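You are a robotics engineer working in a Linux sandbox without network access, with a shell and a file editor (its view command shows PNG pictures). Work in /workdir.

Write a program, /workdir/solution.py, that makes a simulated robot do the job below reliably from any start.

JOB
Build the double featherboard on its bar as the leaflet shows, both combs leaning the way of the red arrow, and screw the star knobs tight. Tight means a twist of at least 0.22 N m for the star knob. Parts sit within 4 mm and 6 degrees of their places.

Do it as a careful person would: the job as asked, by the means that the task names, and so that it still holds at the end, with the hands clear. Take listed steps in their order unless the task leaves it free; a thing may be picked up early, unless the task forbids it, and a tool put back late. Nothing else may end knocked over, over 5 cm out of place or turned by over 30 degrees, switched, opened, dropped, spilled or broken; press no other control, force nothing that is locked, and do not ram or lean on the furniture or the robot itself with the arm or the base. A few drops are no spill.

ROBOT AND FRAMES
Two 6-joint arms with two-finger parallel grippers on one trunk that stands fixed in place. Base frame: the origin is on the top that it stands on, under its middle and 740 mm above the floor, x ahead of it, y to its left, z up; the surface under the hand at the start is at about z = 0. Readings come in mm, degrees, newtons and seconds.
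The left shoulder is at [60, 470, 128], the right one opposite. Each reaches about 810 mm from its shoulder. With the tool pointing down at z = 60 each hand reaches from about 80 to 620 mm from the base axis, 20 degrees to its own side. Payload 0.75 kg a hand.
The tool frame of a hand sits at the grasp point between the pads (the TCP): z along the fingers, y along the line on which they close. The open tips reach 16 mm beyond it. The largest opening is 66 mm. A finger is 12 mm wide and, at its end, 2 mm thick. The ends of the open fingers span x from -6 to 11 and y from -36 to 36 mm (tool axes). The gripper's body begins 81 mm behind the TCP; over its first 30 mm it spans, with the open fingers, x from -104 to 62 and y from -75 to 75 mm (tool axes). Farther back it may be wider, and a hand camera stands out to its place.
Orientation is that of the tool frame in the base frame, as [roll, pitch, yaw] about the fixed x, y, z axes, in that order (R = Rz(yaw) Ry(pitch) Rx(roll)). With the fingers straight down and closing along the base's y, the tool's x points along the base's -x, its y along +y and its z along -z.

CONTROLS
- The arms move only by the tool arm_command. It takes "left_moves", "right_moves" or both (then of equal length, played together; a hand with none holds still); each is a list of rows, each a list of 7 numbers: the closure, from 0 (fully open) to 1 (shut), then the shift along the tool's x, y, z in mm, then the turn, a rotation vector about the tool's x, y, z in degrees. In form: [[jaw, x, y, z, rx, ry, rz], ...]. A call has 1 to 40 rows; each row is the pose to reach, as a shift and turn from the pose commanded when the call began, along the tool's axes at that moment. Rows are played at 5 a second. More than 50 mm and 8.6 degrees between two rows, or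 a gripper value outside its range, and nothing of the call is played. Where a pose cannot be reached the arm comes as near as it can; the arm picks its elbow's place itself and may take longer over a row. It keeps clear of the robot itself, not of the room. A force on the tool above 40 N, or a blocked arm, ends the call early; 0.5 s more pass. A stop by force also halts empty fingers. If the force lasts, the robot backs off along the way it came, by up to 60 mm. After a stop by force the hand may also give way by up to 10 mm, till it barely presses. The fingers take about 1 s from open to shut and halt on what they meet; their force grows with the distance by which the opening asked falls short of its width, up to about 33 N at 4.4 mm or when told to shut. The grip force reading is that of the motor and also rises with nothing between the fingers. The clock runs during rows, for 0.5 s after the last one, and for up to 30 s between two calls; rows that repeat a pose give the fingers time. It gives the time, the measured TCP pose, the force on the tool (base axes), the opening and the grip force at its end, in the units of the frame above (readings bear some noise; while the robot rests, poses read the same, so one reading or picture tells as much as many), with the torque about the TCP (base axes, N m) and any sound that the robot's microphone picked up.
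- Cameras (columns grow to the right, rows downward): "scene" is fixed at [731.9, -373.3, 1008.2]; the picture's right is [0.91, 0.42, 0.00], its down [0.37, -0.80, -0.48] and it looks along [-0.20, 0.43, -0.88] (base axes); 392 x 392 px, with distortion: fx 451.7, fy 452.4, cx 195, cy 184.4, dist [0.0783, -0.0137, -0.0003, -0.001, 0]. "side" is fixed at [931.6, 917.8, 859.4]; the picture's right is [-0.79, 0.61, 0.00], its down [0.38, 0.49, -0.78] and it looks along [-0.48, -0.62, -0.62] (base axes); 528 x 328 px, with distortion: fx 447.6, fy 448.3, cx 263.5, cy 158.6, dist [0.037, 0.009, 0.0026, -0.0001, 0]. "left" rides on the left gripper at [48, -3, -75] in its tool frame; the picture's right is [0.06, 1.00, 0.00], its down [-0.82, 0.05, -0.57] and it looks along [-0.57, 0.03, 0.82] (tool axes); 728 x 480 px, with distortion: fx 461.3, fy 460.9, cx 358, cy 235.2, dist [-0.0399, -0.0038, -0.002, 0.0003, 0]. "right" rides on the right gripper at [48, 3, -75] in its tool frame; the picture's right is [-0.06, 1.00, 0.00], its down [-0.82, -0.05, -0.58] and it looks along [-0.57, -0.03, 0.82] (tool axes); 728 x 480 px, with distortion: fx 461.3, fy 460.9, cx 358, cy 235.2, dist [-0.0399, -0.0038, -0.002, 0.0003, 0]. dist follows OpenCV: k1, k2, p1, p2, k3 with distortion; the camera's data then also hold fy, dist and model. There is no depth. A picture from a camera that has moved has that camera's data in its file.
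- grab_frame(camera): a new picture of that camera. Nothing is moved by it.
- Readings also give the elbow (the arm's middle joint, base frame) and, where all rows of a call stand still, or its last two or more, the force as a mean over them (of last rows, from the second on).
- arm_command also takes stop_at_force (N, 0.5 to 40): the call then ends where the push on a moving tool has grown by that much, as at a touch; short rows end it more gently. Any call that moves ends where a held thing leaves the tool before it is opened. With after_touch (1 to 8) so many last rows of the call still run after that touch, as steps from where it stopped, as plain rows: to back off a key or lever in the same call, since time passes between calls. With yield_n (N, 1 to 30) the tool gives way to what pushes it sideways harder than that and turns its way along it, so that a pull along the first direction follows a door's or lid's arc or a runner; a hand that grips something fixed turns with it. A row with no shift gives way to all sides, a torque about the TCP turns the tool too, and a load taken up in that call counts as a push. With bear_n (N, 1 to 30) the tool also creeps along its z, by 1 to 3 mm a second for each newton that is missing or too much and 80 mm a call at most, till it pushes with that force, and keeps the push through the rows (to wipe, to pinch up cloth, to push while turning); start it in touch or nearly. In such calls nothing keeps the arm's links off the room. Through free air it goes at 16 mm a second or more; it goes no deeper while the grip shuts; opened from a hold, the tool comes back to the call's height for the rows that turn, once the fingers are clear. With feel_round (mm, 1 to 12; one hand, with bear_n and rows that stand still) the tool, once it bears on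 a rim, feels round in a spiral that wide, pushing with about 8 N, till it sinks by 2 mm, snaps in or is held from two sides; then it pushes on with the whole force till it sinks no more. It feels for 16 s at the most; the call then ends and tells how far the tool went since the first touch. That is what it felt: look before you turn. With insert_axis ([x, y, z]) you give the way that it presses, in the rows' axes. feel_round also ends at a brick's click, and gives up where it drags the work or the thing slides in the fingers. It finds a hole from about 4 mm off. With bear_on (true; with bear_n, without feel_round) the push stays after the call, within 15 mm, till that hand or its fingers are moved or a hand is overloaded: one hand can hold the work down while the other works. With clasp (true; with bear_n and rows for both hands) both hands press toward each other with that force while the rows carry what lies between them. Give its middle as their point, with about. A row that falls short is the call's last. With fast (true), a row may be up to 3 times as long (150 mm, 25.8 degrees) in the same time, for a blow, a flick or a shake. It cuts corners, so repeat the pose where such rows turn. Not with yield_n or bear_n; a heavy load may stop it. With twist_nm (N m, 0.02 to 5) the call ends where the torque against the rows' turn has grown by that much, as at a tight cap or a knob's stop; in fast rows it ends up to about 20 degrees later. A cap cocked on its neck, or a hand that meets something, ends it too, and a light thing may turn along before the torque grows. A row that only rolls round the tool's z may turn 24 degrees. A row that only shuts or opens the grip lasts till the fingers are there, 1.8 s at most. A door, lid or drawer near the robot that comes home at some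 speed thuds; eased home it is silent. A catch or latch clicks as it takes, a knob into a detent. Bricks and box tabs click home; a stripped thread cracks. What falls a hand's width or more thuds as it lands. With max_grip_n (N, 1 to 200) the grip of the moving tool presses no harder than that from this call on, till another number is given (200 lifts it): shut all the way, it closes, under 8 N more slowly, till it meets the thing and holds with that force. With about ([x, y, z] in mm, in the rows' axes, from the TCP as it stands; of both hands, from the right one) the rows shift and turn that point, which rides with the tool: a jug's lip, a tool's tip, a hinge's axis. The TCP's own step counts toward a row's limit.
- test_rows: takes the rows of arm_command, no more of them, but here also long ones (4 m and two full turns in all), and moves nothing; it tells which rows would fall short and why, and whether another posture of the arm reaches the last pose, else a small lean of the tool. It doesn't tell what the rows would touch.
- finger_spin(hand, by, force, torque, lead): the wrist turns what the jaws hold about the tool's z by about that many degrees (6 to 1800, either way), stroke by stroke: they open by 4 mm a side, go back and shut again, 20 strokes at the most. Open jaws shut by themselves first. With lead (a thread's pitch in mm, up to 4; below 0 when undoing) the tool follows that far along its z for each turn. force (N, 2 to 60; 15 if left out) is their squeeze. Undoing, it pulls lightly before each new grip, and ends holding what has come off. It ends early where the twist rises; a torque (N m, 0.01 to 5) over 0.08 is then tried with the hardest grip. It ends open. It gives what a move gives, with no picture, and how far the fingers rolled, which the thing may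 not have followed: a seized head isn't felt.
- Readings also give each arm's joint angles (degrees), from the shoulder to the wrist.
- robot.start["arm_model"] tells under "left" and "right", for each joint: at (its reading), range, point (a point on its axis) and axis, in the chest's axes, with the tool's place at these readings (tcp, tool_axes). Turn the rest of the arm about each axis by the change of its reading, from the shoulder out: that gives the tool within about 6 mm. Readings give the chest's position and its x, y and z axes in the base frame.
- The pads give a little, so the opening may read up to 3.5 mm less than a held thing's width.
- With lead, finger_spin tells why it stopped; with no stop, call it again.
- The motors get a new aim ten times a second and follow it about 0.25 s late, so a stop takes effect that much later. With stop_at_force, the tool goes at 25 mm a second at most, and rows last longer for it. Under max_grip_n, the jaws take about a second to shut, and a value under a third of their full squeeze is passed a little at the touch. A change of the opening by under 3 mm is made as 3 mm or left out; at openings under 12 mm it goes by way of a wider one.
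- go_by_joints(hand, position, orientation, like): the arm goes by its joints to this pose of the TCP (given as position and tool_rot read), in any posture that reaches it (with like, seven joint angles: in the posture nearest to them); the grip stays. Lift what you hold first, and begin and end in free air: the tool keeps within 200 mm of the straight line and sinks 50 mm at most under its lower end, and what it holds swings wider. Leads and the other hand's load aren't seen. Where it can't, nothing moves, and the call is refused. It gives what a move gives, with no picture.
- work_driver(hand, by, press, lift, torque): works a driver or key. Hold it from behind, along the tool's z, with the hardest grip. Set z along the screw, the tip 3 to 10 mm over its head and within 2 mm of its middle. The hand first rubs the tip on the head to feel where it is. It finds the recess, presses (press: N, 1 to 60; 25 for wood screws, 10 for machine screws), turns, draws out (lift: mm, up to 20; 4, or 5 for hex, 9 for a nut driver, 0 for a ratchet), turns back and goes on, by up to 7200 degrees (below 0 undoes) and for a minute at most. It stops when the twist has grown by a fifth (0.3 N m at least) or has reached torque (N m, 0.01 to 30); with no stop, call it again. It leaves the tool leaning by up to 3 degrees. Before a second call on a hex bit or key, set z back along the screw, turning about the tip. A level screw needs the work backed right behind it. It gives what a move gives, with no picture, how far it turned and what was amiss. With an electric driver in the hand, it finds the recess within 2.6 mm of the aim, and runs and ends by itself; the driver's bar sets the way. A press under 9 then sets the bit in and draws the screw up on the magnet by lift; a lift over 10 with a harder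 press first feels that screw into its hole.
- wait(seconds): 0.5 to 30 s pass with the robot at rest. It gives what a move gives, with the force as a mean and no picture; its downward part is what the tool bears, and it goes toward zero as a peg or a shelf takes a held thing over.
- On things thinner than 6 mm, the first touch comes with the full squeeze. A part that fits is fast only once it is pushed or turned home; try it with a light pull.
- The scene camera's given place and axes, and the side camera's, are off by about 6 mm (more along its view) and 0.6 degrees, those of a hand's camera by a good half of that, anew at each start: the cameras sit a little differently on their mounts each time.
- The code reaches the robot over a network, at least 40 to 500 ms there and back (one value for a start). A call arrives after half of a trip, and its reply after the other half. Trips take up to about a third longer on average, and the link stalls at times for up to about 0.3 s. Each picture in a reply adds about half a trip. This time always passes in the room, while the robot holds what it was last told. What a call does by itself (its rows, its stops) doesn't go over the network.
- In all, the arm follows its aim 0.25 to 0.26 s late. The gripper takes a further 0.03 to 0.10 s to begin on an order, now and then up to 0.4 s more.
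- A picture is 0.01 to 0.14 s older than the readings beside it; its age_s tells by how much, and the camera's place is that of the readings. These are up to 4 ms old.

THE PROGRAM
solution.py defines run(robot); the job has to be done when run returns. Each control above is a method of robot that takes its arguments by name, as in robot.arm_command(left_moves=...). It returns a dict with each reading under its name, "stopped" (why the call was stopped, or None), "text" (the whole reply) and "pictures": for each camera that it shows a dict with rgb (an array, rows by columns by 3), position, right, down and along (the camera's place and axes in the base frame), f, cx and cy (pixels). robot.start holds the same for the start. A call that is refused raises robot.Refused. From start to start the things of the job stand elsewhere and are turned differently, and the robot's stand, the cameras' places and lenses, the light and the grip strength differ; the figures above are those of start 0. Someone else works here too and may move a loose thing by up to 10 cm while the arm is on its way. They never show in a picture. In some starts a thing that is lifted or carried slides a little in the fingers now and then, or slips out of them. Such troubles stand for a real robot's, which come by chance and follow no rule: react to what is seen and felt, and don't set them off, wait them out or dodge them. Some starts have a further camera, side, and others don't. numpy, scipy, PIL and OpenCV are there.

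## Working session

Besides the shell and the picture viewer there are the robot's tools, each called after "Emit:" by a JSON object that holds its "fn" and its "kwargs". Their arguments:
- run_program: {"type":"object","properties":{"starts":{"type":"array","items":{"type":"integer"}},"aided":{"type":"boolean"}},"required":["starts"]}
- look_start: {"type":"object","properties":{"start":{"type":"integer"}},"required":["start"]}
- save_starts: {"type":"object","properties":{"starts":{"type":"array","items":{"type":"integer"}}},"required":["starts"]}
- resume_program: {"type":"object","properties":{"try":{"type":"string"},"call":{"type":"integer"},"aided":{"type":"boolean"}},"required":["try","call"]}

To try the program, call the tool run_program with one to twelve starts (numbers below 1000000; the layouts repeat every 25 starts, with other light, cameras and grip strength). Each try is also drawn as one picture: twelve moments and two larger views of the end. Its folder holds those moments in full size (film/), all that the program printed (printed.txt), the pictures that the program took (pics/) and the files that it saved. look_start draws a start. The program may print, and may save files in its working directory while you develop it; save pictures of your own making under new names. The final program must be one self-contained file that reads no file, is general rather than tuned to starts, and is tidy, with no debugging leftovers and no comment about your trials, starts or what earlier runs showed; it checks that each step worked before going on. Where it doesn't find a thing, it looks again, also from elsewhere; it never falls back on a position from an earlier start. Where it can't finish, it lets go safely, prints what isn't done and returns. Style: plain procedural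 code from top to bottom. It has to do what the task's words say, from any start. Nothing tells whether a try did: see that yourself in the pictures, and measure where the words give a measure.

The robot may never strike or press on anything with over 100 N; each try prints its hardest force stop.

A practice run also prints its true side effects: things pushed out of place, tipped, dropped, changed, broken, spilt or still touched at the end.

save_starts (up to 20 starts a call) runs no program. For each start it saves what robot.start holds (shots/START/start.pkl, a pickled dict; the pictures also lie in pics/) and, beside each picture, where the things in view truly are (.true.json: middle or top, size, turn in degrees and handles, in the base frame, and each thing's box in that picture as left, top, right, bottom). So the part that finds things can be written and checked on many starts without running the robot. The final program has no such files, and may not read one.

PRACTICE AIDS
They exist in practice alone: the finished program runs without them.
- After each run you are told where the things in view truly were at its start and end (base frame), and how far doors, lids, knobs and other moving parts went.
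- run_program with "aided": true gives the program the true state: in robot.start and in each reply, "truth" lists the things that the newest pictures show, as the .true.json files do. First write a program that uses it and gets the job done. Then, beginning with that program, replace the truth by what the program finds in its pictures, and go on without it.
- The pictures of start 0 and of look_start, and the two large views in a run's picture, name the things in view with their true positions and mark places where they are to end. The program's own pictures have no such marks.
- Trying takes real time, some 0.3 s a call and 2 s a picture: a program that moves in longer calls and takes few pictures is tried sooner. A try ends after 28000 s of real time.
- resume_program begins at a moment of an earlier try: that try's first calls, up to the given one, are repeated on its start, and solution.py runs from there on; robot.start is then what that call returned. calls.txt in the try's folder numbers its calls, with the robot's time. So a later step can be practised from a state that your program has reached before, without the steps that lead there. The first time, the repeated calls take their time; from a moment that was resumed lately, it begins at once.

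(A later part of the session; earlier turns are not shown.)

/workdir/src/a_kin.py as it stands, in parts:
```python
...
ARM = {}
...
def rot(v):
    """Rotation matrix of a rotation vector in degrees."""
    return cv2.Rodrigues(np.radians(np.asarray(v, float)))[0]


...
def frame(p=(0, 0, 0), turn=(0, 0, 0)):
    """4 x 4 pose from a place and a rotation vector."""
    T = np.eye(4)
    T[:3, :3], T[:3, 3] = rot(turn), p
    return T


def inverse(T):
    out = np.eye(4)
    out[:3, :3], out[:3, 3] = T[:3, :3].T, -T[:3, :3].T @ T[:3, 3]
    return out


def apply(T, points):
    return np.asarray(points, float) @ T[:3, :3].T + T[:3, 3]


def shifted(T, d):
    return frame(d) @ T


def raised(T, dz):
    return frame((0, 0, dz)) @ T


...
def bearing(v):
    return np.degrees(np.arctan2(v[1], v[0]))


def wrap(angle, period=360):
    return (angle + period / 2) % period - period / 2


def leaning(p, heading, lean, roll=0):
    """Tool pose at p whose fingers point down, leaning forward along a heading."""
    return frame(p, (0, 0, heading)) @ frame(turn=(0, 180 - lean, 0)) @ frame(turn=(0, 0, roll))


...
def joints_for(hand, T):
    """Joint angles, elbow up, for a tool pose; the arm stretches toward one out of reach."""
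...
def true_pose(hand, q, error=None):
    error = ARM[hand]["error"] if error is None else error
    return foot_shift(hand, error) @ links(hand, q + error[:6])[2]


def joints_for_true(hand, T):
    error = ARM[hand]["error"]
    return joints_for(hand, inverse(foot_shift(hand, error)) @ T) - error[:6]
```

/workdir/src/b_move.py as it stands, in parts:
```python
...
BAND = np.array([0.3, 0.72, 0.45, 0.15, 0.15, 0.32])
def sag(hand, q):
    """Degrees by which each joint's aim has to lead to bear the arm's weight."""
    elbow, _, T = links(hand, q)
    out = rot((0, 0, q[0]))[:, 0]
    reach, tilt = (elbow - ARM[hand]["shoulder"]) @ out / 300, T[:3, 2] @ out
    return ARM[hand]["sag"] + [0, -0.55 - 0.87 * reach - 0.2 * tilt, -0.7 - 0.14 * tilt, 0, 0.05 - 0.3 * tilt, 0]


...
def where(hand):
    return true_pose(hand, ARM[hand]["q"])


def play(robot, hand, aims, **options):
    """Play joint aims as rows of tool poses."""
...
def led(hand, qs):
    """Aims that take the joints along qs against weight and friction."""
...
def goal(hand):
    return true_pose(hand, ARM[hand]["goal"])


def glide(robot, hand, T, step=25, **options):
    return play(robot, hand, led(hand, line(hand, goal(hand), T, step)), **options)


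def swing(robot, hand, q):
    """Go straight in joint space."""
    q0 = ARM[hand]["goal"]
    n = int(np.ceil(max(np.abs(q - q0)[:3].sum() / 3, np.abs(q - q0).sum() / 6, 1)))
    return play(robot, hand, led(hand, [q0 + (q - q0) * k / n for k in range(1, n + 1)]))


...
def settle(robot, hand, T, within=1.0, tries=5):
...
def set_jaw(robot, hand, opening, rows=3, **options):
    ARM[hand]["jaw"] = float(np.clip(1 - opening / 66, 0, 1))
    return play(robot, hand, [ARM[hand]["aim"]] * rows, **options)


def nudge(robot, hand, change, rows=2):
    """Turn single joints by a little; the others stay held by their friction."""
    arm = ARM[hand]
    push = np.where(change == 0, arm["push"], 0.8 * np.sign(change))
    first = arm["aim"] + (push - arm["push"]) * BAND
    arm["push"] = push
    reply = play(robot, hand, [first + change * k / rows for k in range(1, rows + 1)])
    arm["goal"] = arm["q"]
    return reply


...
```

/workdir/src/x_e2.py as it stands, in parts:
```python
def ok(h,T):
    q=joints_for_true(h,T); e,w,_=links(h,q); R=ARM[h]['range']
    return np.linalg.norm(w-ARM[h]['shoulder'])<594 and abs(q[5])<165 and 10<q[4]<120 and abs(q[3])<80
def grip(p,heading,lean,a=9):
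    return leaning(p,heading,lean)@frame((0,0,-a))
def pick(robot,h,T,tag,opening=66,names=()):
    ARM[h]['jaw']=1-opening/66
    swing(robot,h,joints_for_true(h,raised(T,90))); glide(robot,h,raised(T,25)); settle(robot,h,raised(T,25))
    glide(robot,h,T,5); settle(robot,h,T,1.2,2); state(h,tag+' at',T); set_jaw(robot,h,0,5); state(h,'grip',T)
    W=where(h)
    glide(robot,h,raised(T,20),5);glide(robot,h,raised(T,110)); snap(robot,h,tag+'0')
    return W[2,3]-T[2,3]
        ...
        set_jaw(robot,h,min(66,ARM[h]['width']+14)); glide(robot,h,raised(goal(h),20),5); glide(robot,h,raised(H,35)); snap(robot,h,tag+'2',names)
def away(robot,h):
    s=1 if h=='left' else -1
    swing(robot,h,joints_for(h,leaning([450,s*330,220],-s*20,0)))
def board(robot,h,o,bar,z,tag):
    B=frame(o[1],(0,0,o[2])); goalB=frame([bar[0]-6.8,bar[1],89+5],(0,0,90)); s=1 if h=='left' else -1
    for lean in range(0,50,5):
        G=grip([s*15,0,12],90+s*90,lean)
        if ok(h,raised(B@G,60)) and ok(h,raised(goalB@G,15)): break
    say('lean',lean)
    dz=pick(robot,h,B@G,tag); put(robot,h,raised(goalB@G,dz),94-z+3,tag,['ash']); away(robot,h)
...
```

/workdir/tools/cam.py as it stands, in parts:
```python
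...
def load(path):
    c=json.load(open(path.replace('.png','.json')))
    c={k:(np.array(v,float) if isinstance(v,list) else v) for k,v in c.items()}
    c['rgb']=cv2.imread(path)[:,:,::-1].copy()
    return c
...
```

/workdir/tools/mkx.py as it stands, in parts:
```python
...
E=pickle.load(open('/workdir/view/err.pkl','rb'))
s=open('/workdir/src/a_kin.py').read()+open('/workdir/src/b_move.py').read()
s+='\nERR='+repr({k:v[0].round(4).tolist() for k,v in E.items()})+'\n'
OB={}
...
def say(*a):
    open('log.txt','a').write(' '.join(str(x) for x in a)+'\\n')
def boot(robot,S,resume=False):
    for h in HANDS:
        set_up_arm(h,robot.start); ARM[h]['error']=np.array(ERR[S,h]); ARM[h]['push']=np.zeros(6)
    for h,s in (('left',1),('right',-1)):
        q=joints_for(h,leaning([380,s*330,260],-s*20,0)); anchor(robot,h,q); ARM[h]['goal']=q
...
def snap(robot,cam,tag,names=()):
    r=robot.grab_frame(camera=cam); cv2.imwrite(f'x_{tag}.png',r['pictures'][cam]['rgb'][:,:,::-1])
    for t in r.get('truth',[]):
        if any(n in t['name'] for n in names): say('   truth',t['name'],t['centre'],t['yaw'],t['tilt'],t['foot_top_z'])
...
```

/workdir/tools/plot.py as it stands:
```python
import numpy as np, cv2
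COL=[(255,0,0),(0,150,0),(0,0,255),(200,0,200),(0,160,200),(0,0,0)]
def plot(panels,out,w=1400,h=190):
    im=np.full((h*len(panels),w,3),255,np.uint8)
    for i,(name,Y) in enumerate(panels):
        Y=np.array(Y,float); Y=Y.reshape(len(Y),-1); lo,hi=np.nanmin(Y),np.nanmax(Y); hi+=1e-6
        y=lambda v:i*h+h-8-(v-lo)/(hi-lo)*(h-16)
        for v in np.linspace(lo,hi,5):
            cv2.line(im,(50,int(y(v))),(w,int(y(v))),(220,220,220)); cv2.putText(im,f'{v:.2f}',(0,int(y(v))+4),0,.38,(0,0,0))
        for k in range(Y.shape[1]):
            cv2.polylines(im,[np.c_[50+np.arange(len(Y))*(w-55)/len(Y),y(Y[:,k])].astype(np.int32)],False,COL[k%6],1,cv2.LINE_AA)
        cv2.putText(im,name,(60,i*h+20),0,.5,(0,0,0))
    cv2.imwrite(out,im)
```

View /workdir/view/p.png

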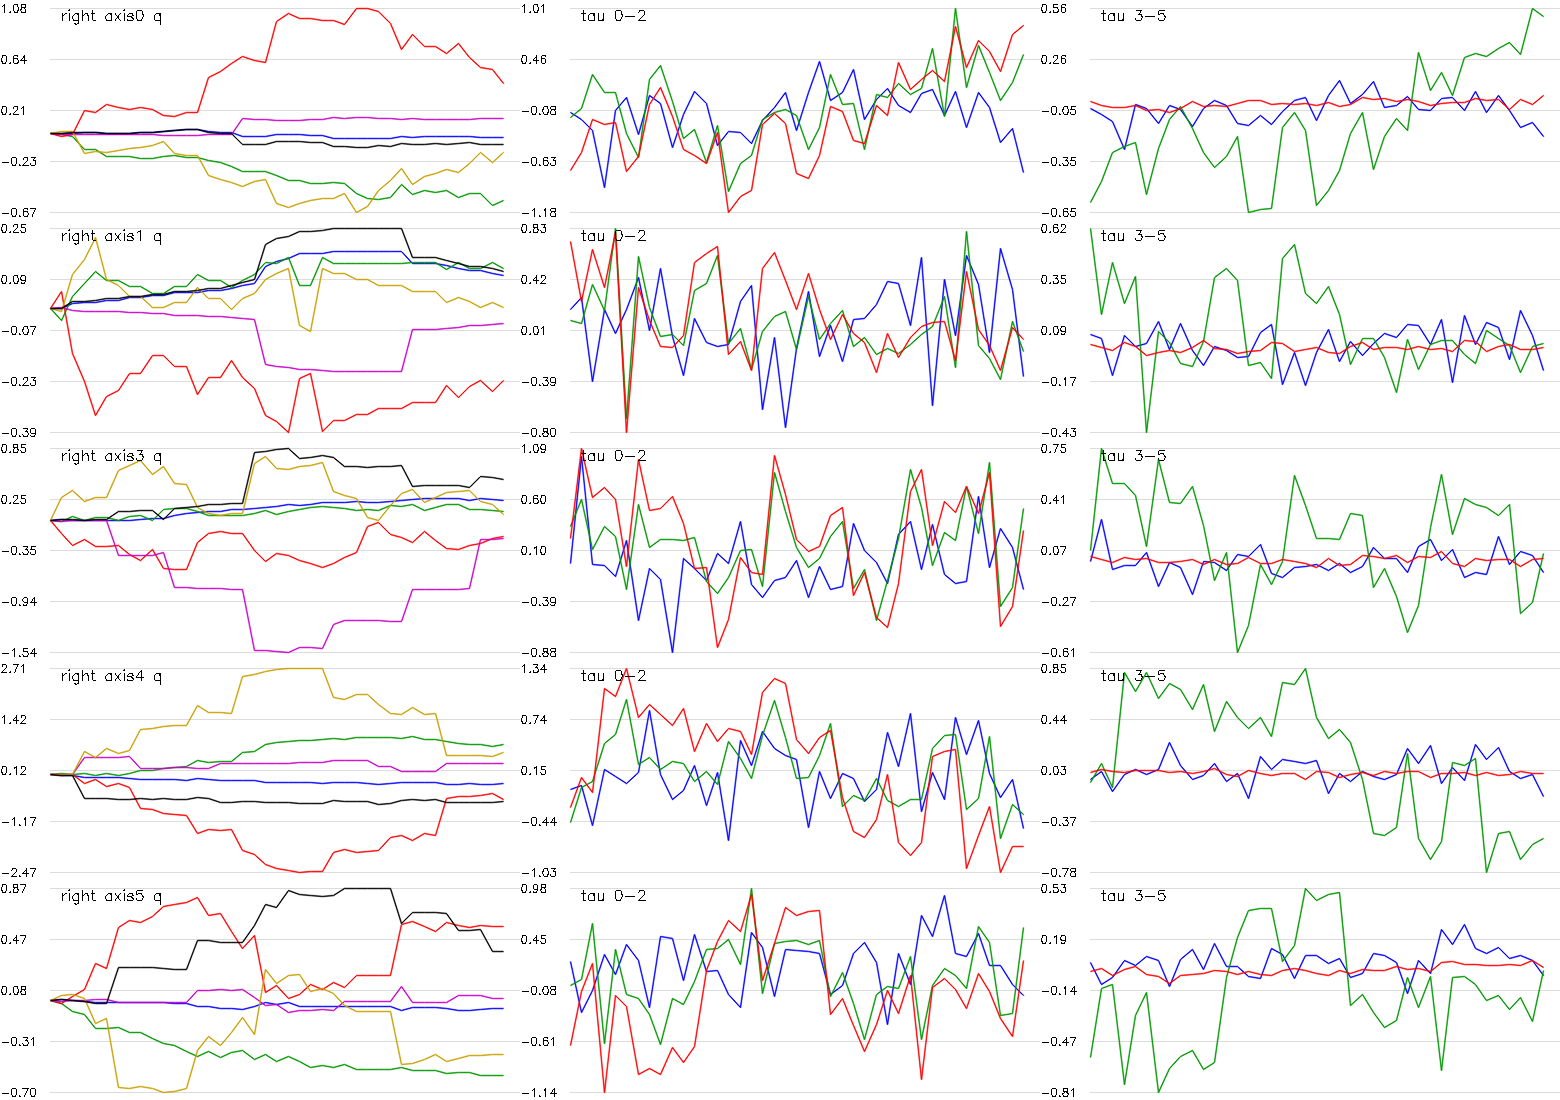

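```bash
cd /workdir
python3 - <<'E'
s=open('src/b_move.py').read()
s=s[:s.index('def nudge')]
s+='''def nudge(robot, hand, change):
    """Turn single joints by a little; the others stay held by their friction."""
    arm = ARM[hand]
    push = 0.8 * np.sign(change)
    first = arm["aim"] + (push - arm["push"]) * BAND
    play(robot, hand, [first + change / 2, first + change])
    arm["push"], arm["goal"] = push, arm["q"]


def rates(hand, point):
    """Millimetres that a point of the tool goes for a degree of each joint."""
    q = ARM[hand]["q"]
    here = apply(true_pose(hand, q), point)
    return np.array([apply(true_pose(hand, q + 0.01 * e), point) - here for e in np.eye(6)]).T / 0.01


def step_toward(robot, hand, point, miss, slack=(0.3, 0.7)):
    """Shift a point of the tool: sideways by the wrist, up or down by the shoulder."""
    J, change = rates(hand, point), np.zeros(6)
    change[[1, 3, 4]] = np.linalg.solve(J[:, [1, 3, 4]], miss)
    change[np.linalg.norm(J * change, axis=0) < [0, slack[1], 0, slack[0], slack[0], 0]] = 0
    nudge(robot, hand, change)


def trim(robot, hand, point, target, within=(0.5, 1.2), tries=6):
    for k in range(tries + 1):
        miss = target - apply(where(hand), point)
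        if k == tries or (np.linalg.norm(miss[:2]) < within[0] and abs(miss[2]) < within[1]):
            return miss
        step_toward(robot, hand, point, 0.8 * miss, 0.5 * np.array(within))


def pressing(hand):
    """Millimetres by which the shoulder's aim lies below the tool, beyond weight and friction."""
    arm = ARM[hand]
    lead = (arm["aim"] - arm["q"] - sag(hand, arm["q"]))[1] - 0.8 * BAND[1]
    return -lead * rates(hand, np.zeros(3))[2, 1]
'''
open('src/b_move.py','w').write(s)
s=open('src/x_e2.py').read()
s=s[:s.index('def pick(')]+s[s.index('def away'):s.index('def board')]
s+='''
def pick(robot,h,P,G,tag,opening=66):
    T=P@G; ARM[h]['jaw']=1-opening/66
    swing(robot,h,joints_for_true(h,raised(T,90))); glide(robot,h,raised(T,15)); settle(robot,h,raised(T,15),2,2)
    glide(robot,h,T,5); m=trim(robot,h,np.zeros(3),T[:3,3],(.8,1.2),4); set_jaw(robot,h,0,5); say(tag,'pick',m,ARM[h]['width'])
    W=where(h); held=inverse(W)@P; g=inverse(G)
    held[1,3]=g[1,3]; held[:3,:3]=g[:3,:3]
    glide(robot,h,raised(T,20),5);glide(robot,h,raised(T,110))
    return held
def over(robot,h,held,top,yaw,tag):
    pt=held[:3,3]; H=frame(top+[0,0,6],(0,0,yaw))@inverse(held)
    swing(robot,h,joints_for_true(h,raised(H,25))); glide(robot,h,H); settle(robot,h,H,1.5,3); snap(robot,h,tag+'1')
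    for off in [(0,0),(0,0),(0,1.5),(0,-1.5),(1.5,0),(-1.5,0),(0,3),(0,-3)]:
        t=top+[*off,0]
        m=trim(robot,h,pt,t+[0,0,2.5]); say(' off',off,'trim',-m,ARM[h]['reply']['time_s'])
        for k in range(6):
            m=t-apply(where(h),pt)
            step_toward(robot,h,pt,np.r_[m[:2]*(.7 if m[2]<-.8 else 0),-3])
            d=apply(where(h),pt)-top; say('    ',d,round(pressing(h),1),ARM[h]['reply'][h+'_wrist_force'])
            if d[2]<-4: return True
            if pressing(h)>3.5: break
        step_toward(robot,h,pt,np.array([0,0,pressing(h)+2.5]))
    return False
def down(robot,h,held,top,yaw,z):
    pt=held[:3,3]
    while True:
        now=apply(where(h),pt)[2]
        if now<z+1 or pressing(h)>6: break
        to=max(now-10,z-1)
        glide(robot,h,frame([*top[:2],to],(0,0,yaw))@inverse(held),2.5)
        d=apply(where(h),pt)-[*top[:2],z]; say('   down',d,round(pressing(h),1),ARM[h]['reply'][h+'_wrist_force'])
        if to==z-1: break
def leave(robot,h,tag,names):
    set_jaw(robot,h,min(66,ARM[h]['width']+14)); glide(robot,h,raised(goal(h),20),5); T=goal(h); T[2,3]=150; glide(robot,h,T); snap(robot,h,tag+'2',names); away(robot,h)
def board(robot,h,o,bar,z,tag):
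    B=frame(o[1],(0,0,o[2])); top=np.array([bar[0]-6.8,bar[1],89]); s=1 if h=='left' else -1
    for lean in range(20,50,5):
        G=grip([s*15,0,12],90+s*90,lean)
        if ok(h,raised(B@G,60)) and ok(h,frame(top+[0,0,20],(0,0,90))@G): break
    held=pick(robot,h,B,G,tag); assert over(robot,h,held,top,90,tag); down(robot,h,held,top,90,z); leave(robot,h,tag,['ash'])
def ring(robot,h,o,stud,z,tag,hz,names):
    p=np.array(o[1]); top=np.array([*stud[:2],89]); sh=ARM[h]['shoulder']
    G=grip([0,0,hz],0,25); yaw=bearing(top-sh)
    held=pick(robot,h,frame(p,(0,0,bearing(p-sh))),G,tag,44); assert over(robot,h,held,top,yaw,tag); down(robot,h,held,top,yaw,z); leave(robot,h,tag,names)
def knob(robot,h,o,stud,lean,tag,strokes):
    p=np.array(o[1]); sh=ARM[h]['shoulder']
    hd=bearing(p-sh); hd+=wrap(o[2]+90-hd,36)
    side=1 if abs(wrap(hd+90-o[2],72))<1 else -1
    G=grip([0,side*1.4,16],0,lean,5)
    held=pick(robot,h,frame(p,(0,0,hd)),G,tag,56); pt=held[:3,3]
    hd=bearing(stud-sh); top=np.array([*stud[:2],89.])
    assert over(robot,h,held,top,hd+36,tag)
    for k in range(5):
        step_toward(robot,h,pt,np.array([0,0,-2.])); d=apply(where(h),pt)-top; say('    ',d,round(pressing(h),1))
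        if pressing(h)>3: break
    snap(robot,h,tag+'2',['knob']); z=apply(where(h),pt)[2]
    def arc(a0,a1,z,st=7):
        n=int(np.ceil(abs(a1-a0)/st)); return [joints_for_true(h,frame([*top[:2],z],(0,0,hd+a))@inverse(held)) for a in np.linspace(a0,a1,n+1)[1:]]
    for k in range(strokes):
        parts=[(36,-36)] if k<22 else [(a,a-6) for a in range(36,-36,-6)]
        for a in parts:
            r=play(robot,h,led(h,arc(*a,z-2,7 if k<22 else 2)))
            W=where(h); f=apply(W,pt); M=np.array(r[h+'_wrist_torque'])+np.cross(W[:3,3]-f,r[h+'_wrist_force'])/1000
            lag=wrap(bearing((W@held)[:3,0])-hd-a[1])
            if k%4==0 and a[1]==-36 or M[2]>.14 or lag>.8: say('stroke',k,a[1],r['time_s'],f-top,'lag',round(lag,1),r[h+'_wrist_force'],M,r[h+'_grip_width'],r['stopped'] or '',r['text'][r['text'].find('sound'):][:60] if 'sound' in r['text'] else '')
            if M[2]>.9: break
        if k%4==0 or M[2]>.9: snap(robot,h,tag+f'h{k:02d}',['knob'])
        if M[2]>.9: break
        z-=.25
        set_jaw(robot,h,50,2)
        play(robot,h,led(h,arc(-36,36,z))); m=trim(robot,h,pt,np.array([*top[:2],z]),(.9,1.5),3); set_jaw(robot,h,0,3)
    leave(robot,h,tag+'i',['knob'])
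def run(robot):
    S=0; boot(robot,S)
    O=OB[S]; bar=np.array(O[8][1]); sl=bar+[0,45,0]; sr=bar-[0,45,0]
    board(robot,'left',O[1],bar,18.6,'a')
    ring(robot,'left',O[4],sl,36.6,'b',12,['walnut'])
    ring(robot,'right',O[2],sr,36.6,'c',12,['walnut'])
    board(robot,'right',O[0],bar,54.6,'d')
    ring(robot,'left',O[5],sl,79,'e',1.5,['brass'])
    ring(robot,'right',O[3],sr,79,'f',1.5,['brass'])
    knob(robot,'left',O[6],sl,22,'g',45)
    knob(robot,'left',O[7],sr,25,'k',45)
'''
open('src/x_e8.py','w').write(s)
E
python3 tools/mkx.py src/x_e8.py
```

```text
(no output)
```

Emit:
{"fn": "run_program", "kwargs": {"starts": [0], "aided": true}}

```text
start 0: the program crashed; ended at 222 s after 150 calls; force stops 0; side effects: feather spacer is still touched; picture: runs/019_start0/film.png
truly, at the start (base frame, mm): ash featherboard middle [372.0, -232.0, 18.0], turned 2.0 degrees; ash featherboard middle [445.0, 324.0, 18.0], turned -75.0 degrees; walnut spacer middle [500.0, -175.0, 18.0], turned 175.0 degrees; thick brass washer middle [530.0, -215.0, 21.0], turned 90.0 degrees; walnut spacer middle [525.0, 230.0, 18.0], turned 90.0 degrees; thick brass washer middle [530.0, 305.0, 21.0], turned 90.0 degrees; star knob middle [583.0, 146.0, 20.0], turned 35.0 degrees; star knob middle [640.0, 219.0, 20.0], turned 154.0 degrees; mitre slot bar middle [455.0, 45.0, 49.0], turned 90.0 degrees; featherboard leaflet middle [185.0, 130.0, 133.0], turned 88.0 degrees; featherboard kit board middle [500.0, 45.0, 12.0], turned 90.0 degrees
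truly, at the end (base frame, mm): ash featherboard middle [372.0, -232.0, 18.0], turned 2.0 degrees; ash featherboard middle [449.0, 46.0, 28.0], turned 90.0 degrees; walnut spacer middle [455.0, -2.0, 99.0], turned -169.0 degrees; thick brass washer middle [530.0, -215.0, 21.0], turned 90.0 degrees; walnut spacer middle [456.0, 89.0, 46.0], turned 73.0 degrees; thick brass washer middle [530.0, 305.0, 21.0], turned 90.0 degrees; star knob middle [583.0, 146.0, 20.0], turned 35.0 degrees; star knob middle [640.0, 219.0, 20.0], turned 154.0 degrees; mitre slot bar middle [455.0, 45.0, 49.0], turned 90.0 degrees; featherboard kit board middle [500.0, 45.0, 12.0], turned 90.0 degrees; featherboard leaflet middle [185.0, 130.0, 133.0], turned 88.0 degrees
Traceback (most recent call last):
  File "solution.py", line 388, in run
    ring(robot,'right',O[2],sr,36.6,'c',12,['walnut'])
    ~~~~^^^^^^^^^^^^^^^^^^^^^^^^^^^^^^^^^^^^^^^^^^^^^^
  File "solution.py", line 354, in ring
    held=pick(robot,h,frame(p,(0,0,bearing(p-sh))),G,tag,44); assert over(robot,h,held,top,yaw,tag); down(robot,h,held,top,yaw,z); leave(robot,h,tag,names)
                                                                     ~~~~^^^^^^^^^^^^^^^^^^^^^^^^^^
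AssertionError
```

```bash
cd /workdir/runs/019_start0; cat log.txt | cut -c1-170 | grep -v "truth [abtw]\|640.0, 21" | head -190; tail -3 printed.txt
```

```text
a pick [ 0.13 -0.39  0.42] 57.0
 off (0, 0) trim [-0.5   0.23  0.9 ] 46.7
     [ 1.69 -1.17  1.86] 1.2 [0.1, -0.6, 0.8]
     [ 0.05 -0.42 -2.42] 2.1 [0.9, -0.9, 0.5]
     [-2.55 -0.6  -6.22] 1.7 [-2.1, 0.8, -1.1]
   down [-0.12 -0.61 52.21] -14.2 [2.7, -3.3, -1.0]
   down [ 0.79 -0.53 44.58] 3.3 [0.3, -0.9, -0.3]
   down [ 0.93 -0.37 36.75] 2.5 [0.0, 0.1, 0.1]
   down [ 0.91 -0.33 29.75] 3.0 [0.2, 0.3, 0.4]
   down [ 0.89 -0.4  22.27] 3.1 [0.3, -0.6, 0.4]
   down [ 1.01 -0.33 14.84] 2.9 [-0.5, 0.0, 0.4]
   down [ 1.06 -0.51  7.65] 2.8 [-0.3, -1.4, -0.3]
   down [ 1.35 -0.66  1.42] 1.6 [-0.3, -0.1, 0.3]
b pick [ 0.07  0.14 -0.64] 27.0
 off (0, 0) trim [-1.3  -0.87 -0.4 ] 100.5
     [ 0.64 -0.64  0.77] 4.4 [-0.1, -0.6, 0.7]
 off (0, 0) trim [ 0.15 -0.13  0.57] 103.7
     [ 1.22 -1.18  3.85] 2.1 [-0.6, -0.4, 0.7]
     [-0.89 -0.17  0.88] 2.1 [-0.8, 0.8, 0.5]
     [-0.64 -0.33 -2.65] 1.8 [-0.5, 1.4, 0.1]
     [-0.14 -0.43 -3.85] 3.4 [-0.6, 0.1, 0.5]
     [-0.19  0.54 -7.72] 2.9 [-1.9, 1.6, 0.8]
   down [-0.5  -0.29 34.39] -0.9 [0.9, -0.8, 0.5]
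   down [-0.37 -0.55 28.07] 4.7 [-0.1, -1.3, 0.4]
   down [-0.   -0.87 21.98] 4.1 [-0.2, 0.2, 1.6]
   down [-0.04 -0.89 15.58] 3.9 [-0.4, 0.2, 0.8]
   down [ 0.23 -0.91  9.79] 4.1 [0.3, 0.8, 0.9]
   down [ 0.3  -0.73  3.89] 4.2 [-0.1, 0.5, 1.3]
   down [ 0.19 -1.03  2.89] 3.8 [0.3, 1.8, 1.7]
c pick [ 0.74 -0.07  0.18] 26.6
 off (0, 0) trim [0.14 0.97 0.17] 163.5
     [-1.09 -1.25 -1.95] 4.4 [-2.2, -2.1, 0.5]
 off (0, 0) trim [ 0.77  0.65 -1.03] 172.1
     [0.89 0.43 1.47] 3.0 [0.3, -0.4, 0.8]
     [ 0.38  0.2  -0.73] 5.5 [1.7, 1.7, 2.6]
 off (0, 1.5) trim [-0.28 -0.2   0.77] 180.8
     [1.31 2.52 3.78] 4.4 [-1.0, -1.7, 0.1]
 off (0, -1.5) trim [-0.26 -0.38  0.07] 186.3
     [-0.36 -1.78  2.07] 5.4 [-0.6, -0.7, 0.9]
 off (1.5, 0) trim [0.08 0.24 0.78] 192.8
     [2.86 1.47 1.38] 2.9 [-0.4, -0.3, 0.8]
     [ 1.27  0.09 -0.84] 4.0 [-1.3, -2.4, 0.8]
 off (-1.5, 0) trim [ 0.29  0.35 -0.45] 198.2
     [-0.53  1.84  2.66] -0.8 [0.0, 1.0, 0.9]
     [-0.86 -0.29  1.96] 1.7 [-0.8, -1.6, 0.1]
     [-1.43  1.38  2.15] 4.3 [0.4, 0.1, 1.0]
 off (0, 3) trim [-0.66 -1.59  0.16] 208.9
     [0.77 3.85 3.17] 2.9 [-0.7, -2.5, -0.7]
     [1.12 4.3  3.18] 5.8 [0.3, -0.5, 0.6]
 off (0, -3) trim [-0.42  0.52  0.66] 218.6
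     [ 0.81 -2.95  2.07] 3.2 [-0.9, -0.6, 1.2]
     [ 0.25 -1.94  0.07] 5.4 [0.3, 1.4, 1.1]
    held=pick(robot,h,frame(p,(0,0,bearing(p-sh))),G,tag,44); assert over(robot,h,held,top,yaw,tag); down(robot,h,held,top,yaw,z); leave(robot,h,tag,names)
                                                                     ~~~~^^^^^^^^^^^^^^^^^^^^^^^^^^
AssertionError
```

```bash
cd /workdir; cat > src/x_e9.py <<'E'
def run(robot):
    S=1; boot(robot,S); log=[]; rng=np.random.default_rng(0)
    for h,s in (('left',1),('right',-1)):
        for k in range(24):
            mode=k%4
            sh=ARM[h]['shoulder']
            while 1:
                p=np.array([rng.uniform(560,700),s*rng.uniform(130,330),110]); lean=rng.uniform(15,40)
                T=leaning(p,bearing(p-sh)+rng.uniform(-45,45),lean)
                span=np.linalg.norm(raised(T,40)[:3,3]-200*T[:3,2]-sh)
                if 500<span<594: break
            swing(robot,h,joints_for_true(h,raised(T,48)))
            if mode in(1,3): settle(robot,h,raised(T,48),9,1)
            c=np.zeros(3); tr=[]
            st=[6,6,3,3][mode]; hs=np.arange(42,-7,-st)
            for z in hs:
                glide(robot,h,shifted(raised(T,z),c),3)
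                e=raised(T,z)[:3,3]-where(h)[:3,3]
                u=rot((0,0,ARM[h]['q'][0])); tr.append(u.T@-e)
                if z<42: c+=e*[.6,.6,.5]
            log.append((h,mode,np.array(tr)))
            glide(robot,h,raised(T,60))
        swing(robot,h,joints_for(h,leaning([380,330*s,260],0,0)))
    pickle.dump(log,open('log.pkl','wb'))
E
python3 tools/mkx.py src/x_e9.py
```

```text
(no output)
```

Emit:
{"fn": "run_program", "kwargs": {"starts": [1], "aided": true}}

```text
start 1: the program ran to its end; ended at 1083 s after 748 calls; force stops 0; side effects: none; picture: runs/020_start1/film.png
truly, at the start (base frame, mm): ash featherboard middle [456.0, -215.0, 18.0], turned 79.0 degrees; ash featherboard middle [419.0, 342.0, 18.0], turned -114.0 degrees; walnut spacer middle [537.0, -209.0, 18.0], turned 75.0 degrees; thick brass washer middle [580.0, -215.0, 21.0], turned 90.0 degrees; walnut spacer middle [523.0, 286.0, 18.0], turned -174.0 degrees; thick brass washer middle [580.0, 305.0, 21.0], turned 90.0 degrees; star knob middle [640.0, 53.0, 20.0], turned 93.0 degrees; star knob middle [639.0, 167.0, 20.0], turned -44.0 degrees; featherboard leaflet middle [209.0, -16.0, 133.0], turned 95.0 degrees; mitre slot bar middle [505.0, 45.0, 49.0], turned 90.0 degrees; featherboard kit board middle [550.0, 45.0, 12.0], turned 90.0 degrees
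truly, at the end (base frame, mm): ash featherboard middle [456.0, -215.0, 18.0], turned 79.0 degrees; ash featherboard middle [419.0, 342.0, 18.0], turned -114.0 degrees; walnut spacer middle [537.0, -209.0, 18.0], turned 75.0 degrees; thick brass washer middle [580.0, -215.0, 21.0], turned 90.0 degrees; walnut spacer middle [523.0, 286.0, 18.0], turned -174.0 degrees; thick brass washer middle [580.0, 305.0, 21.0], turned 90.0 degrees; star knob middle [640.0, 53.0, 20.0], turned 93.0 degrees; star knob middle [639.0, 167.0, 20.0], turned -44.0 degrees; mitre slot bar middle [505.0, 45.0, 49.0], turned 90.0 degrees; featherboard leaflet middle [209.0, -16.0, 133.0], turned 95.0 degrees; featherboard kit board middle [550.0, 45.0, 12.0], turned 90.0 degrees
```

```bash
cd /workdir; cat > tools/a6.py <<'E'
import sys,pickle; sys.path.insert(0,'tools')
from plot import *
np.set_printoptions(precision=2,suppress=True,linewidth=200)
log=pickle.load(open(sys.argv[1],'rb'))
for m in sorted({l[1] for l in log}):
    E=np.array([t for h,mm,t in log if mm==m])
    for a,n in enumerate('rtz'): print(m,n,np.sqrt((E[...,a]**2).mean(0)))
    print('  max last3',np.abs(E[:,-3:]).max((0,1)))
for a in range(3): plot([(f'mode {m} '+'rtz'[a],np.array([t[:,a] for h,mm,t in log if mm==m]).T) for m in sorted({l[1] for l in log})],f'view/p{a}.png',w=480,h=200)
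cv2.imwrite('view/p.png',np.hstack([cv2.imread(f'view/p{i}.png') for i in (0,1,2)]))
E
python3 tools/a6.py runs/020_start1/log.pkl
```

```text
0 r [0.56 0.55 0.41 0.36 0.41 0.54 0.35 0.63 0.37]
0 t [0.72 0.64 0.62 0.69 0.35 0.58 0.62 0.83 0.78]
0 z [2.31 1.99 1.68 1.29 1.46 1.49 1.37 1.44 1.59]
  max last3 [1.5  1.82 4.1 ]
1 r [0.33 0.56 0.54 0.56 0.48 1.01 0.41 0.83 0.5 ]
1 t [1.   1.03 0.8  0.81 1.07 0.64 0.81 0.77 0.56]
1 z [2.57 2.45 2.   1.44 2.43 2.34 1.75 2.24 1.06]
  max last3 [1.74 1.46 4.33]
2 r [0.46 0.62 0.38 0.44 0.44 0.42 0.39 0.39 0.67 0.72 0.58 0.49 0.45 0.51 0.55 0.39 0.77]
2 t [0.97 1.04 1.04 0.73 0.9  0.89 0.73 0.53 0.7  0.64 0.73 0.72 1.2  1.2  0.85 0.78 0.59]
2 z [2.6  2.41 1.74 1.35 1.07 0.96 1.88 1.31 1.36 2.03 0.83 1.45 1.43 1.58 0.69 0.88 1.52]
  max last3 [1.62 1.43 4.14]
3 r [0.5  0.57 0.66 0.56 0.48 0.3  0.46 0.28 0.26 0.54 0.27 0.46 0.44 0.53 0.47 0.49 0.44]
3 t [0.73 0.71 0.83 0.73 0.52 0.47 0.78 0.6  0.69 0.65 0.57 0.55 0.53 0.64 0.62 0.63 0.57]
3 z [2.24 1.55 1.8  1.91 1.12 2.46 1.15 0.78 0.84 1.16 1.44 0.78 1.16 0.63 0.86 1.26 1.48]
  max last3 [1.16 1.38 3.69]
```

View /workdir/view/p.png

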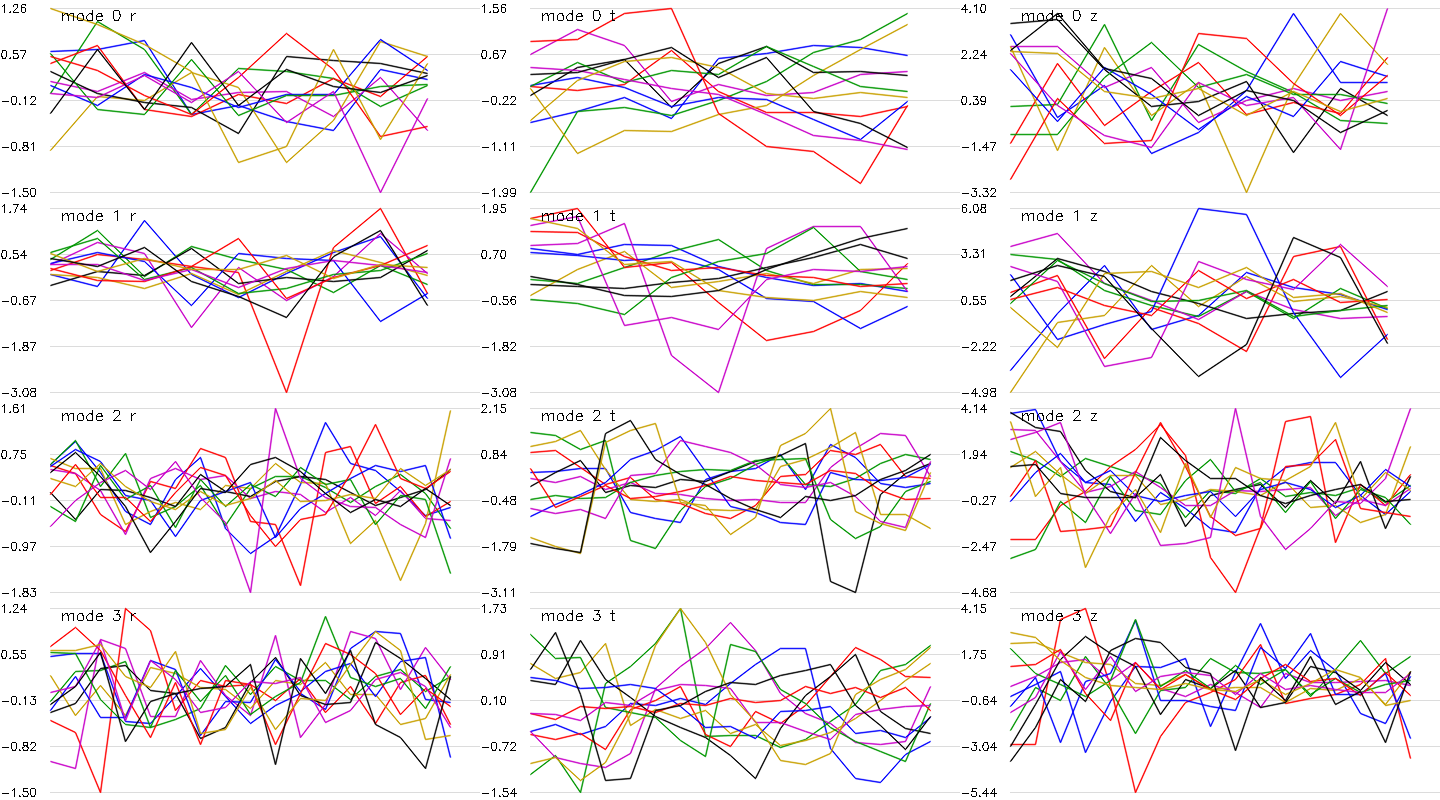

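```bash
cd /workdir; python3 - <<'E'
s=open('src/x_e8.py').read()
a=s.index('def over('); b=s.index('def leave')
s=s[:a]+'''def come(robot,h,P,held,start=20,step=4):
    """descend to P (part pose), learning the offset"""
    c=np.zeros(3); pt=held[:3,3]; T=P@inverse(held)
    glide(robot,h,raised(T,start+8)); glide(robot,h,raised(T,start),4)
    for z in np.arange(start-step,-.1,-step):
        e=P[:3,3]+[0,0,z+step]-apply(where(h),pt); c+=.5*e
        glide(robot,h,shifted(raised(T,z),c),step)
    return c
def attempt(robot,h,held,top,yaw):
    pt=held[:3,3]; P=frame(top,(0,0,yaw)); T=P@inverse(held)
    c=come(robot,h,raised(P,3),held); tr=[apply(where(h),pt)-top]
    for k,z in enumerate((-1,-5,-7,-7,-7)):
        e=top-apply(where(h),pt); c[:2]+=.5*e[:2]
        A=shifted(raised(T,z),c)
        if k<3: glide(robot,h,A,2)
        else:
            a=np.arange(1,13)*np.pi/3
            play(robot,h,led(h,[joints_for_true(h,shifted(A,[k-1.5*0,0,0]*np.array(0)+(k-1)*np.array([np.cos(t),np.sin(t),0]))) for t in a]+[joints_for_true(h,raised(A,-1))]))
        d=apply(where(h),pt)-top; tr.append(d)
        if d[2]<-3.5: break
    say('   ',k,d[2]<-3.5,*[t.round(1) for t in tr],ARM[h]['reply'][h+'_wrist_force'])
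    return d[2]<-3.5,c
def over(robot,h,held,top,yaw,tag):
    pt=held[:3,3]; H=frame(top+[0,0,31],(0,0,yaw))@inverse(held)
    swing(robot,h,joints_for_true(h,H)); snap(robot,h,tag+'1',['ash','waln'])
    if tag in 'cd':
        for off in [(0,0),(0,1.5),(0,-1.5),(1.5,0),(-1.5,0),(0,2.5),(0,-2.5),(2.5,0),(-2.5,0)]:
            say(' test',off); attempt(robot,h,held,top+[*off,0],yaw); glide(robot,h,raised(goal(h),25),4)
        snap(robot,h,tag+'3',['ash','waln','bar'])
    for off in [(0,0),(0,0),(0,1.5),(0,-1.5),(1.5,0),(-1.5,0),(0,3),(0,-3)]:
        say(' off',off); good,c=attempt(robot,h,held,top+[*off,0],yaw)
        if good: ARM[h]['c']=c; return True
        glide(robot,h,raised(goal(h),25),4)
    return False
def down(robot,h,held,top,yaw,z):
    pt=held[:3,3]; now=apply(where(h),pt)[2]
    for to in np.linspace(now,z-1,int((now-z)/12)+2)[1:]:
        glide(robot,h,frame([*top[:2],to]+ARM[h]['c'],(0,0,yaw))@inverse(held),3)
        d=apply(where(h),pt)-[*top[:2],z]
    say('   down',d,ARM[h]['reply'][h+'_wrist_force'])
'''+s[b:]
a=s.index("    for k in range(5):\n        step_toward"); b=s.index("    snap(robot,h,tag+'2',['knob'])")
s=s[:a]+"    down(robot,h,held,top,hd+36,80)\n"+s[b:]
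open('src/x_e10.py','w').write(s)
E
python3 tools/mkx.py src/x_e10.py
```

```text
(no output)
```

Emit:
{"fn": "run_program", "kwargs": {"starts": [0], "aided": true}}

```text
start 0: the program ran to its end; ended at 1631 s after 1043 calls; force stops 0; side effects: none; picture: runs/021_start0/film.png
truly, at the start (base frame, mm): ash featherboard middle [372.0, -232.0, 18.0], turned 2.0 degrees; ash featherboard middle [445.0, 324.0, 18.0], turned -75.0 degrees; walnut spacer middle [500.0, -175.0, 18.0], turned 175.0 degrees; thick brass washer middle [530.0, -215.0, 21.0], turned 90.0 degrees; walnut spacer middle [525.0, 230.0, 18.0], turned 90.0 degrees; thick brass washer middle [530.0, 305.0, 21.0], turned 90.0 degrees; star knob middle [583.0, 146.0, 20.0], turned 35.0 degrees; star knob middle [640.0, 219.0, 20.0], turned 154.0 degrees; mitre slot bar middle [455.0, 45.0, 49.0], turned 90.0 degrees; featherboard leaflet middle [185.0, 130.0, 133.0], turned 88.0 degrees; featherboard kit board middle [500.0, 45.0, 12.0], turned 90.0 degrees
truly, at the end (base frame, mm): ash featherboard middle [449.0, 46.0, 63.0], turned 90.0 degrees; ash featherboard middle [448.0, 46.0, 27.0], turned 89.0 degrees; walnut spacer middle [455.0, 0.0, 45.0], turned -171.0 degrees; thick brass washer middle [455.0, 0.0, 74.0], turned 116.0 degrees; walnut spacer middle [456.0, 90.0, 45.0], turned 73.0 degrees; thick brass washer middle [456.0, 90.0, 74.0], turned 62.0 degrees; star knob middle [456.0, 89.0, 86.0], turned -14.0 degrees; star knob middle [455.0, 1.0, 86.0], turned 92.0 degrees; mitre slot bar middle [455.0, 45.0, 49.0], turned 90.0 degrees; featherboard leaflet middle [182.0, 126.0, 133.0], turned 89.0 degrees; featherboard kit board middle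 [500.0, 45.0, 12.0], turned 90.0 degrees
```

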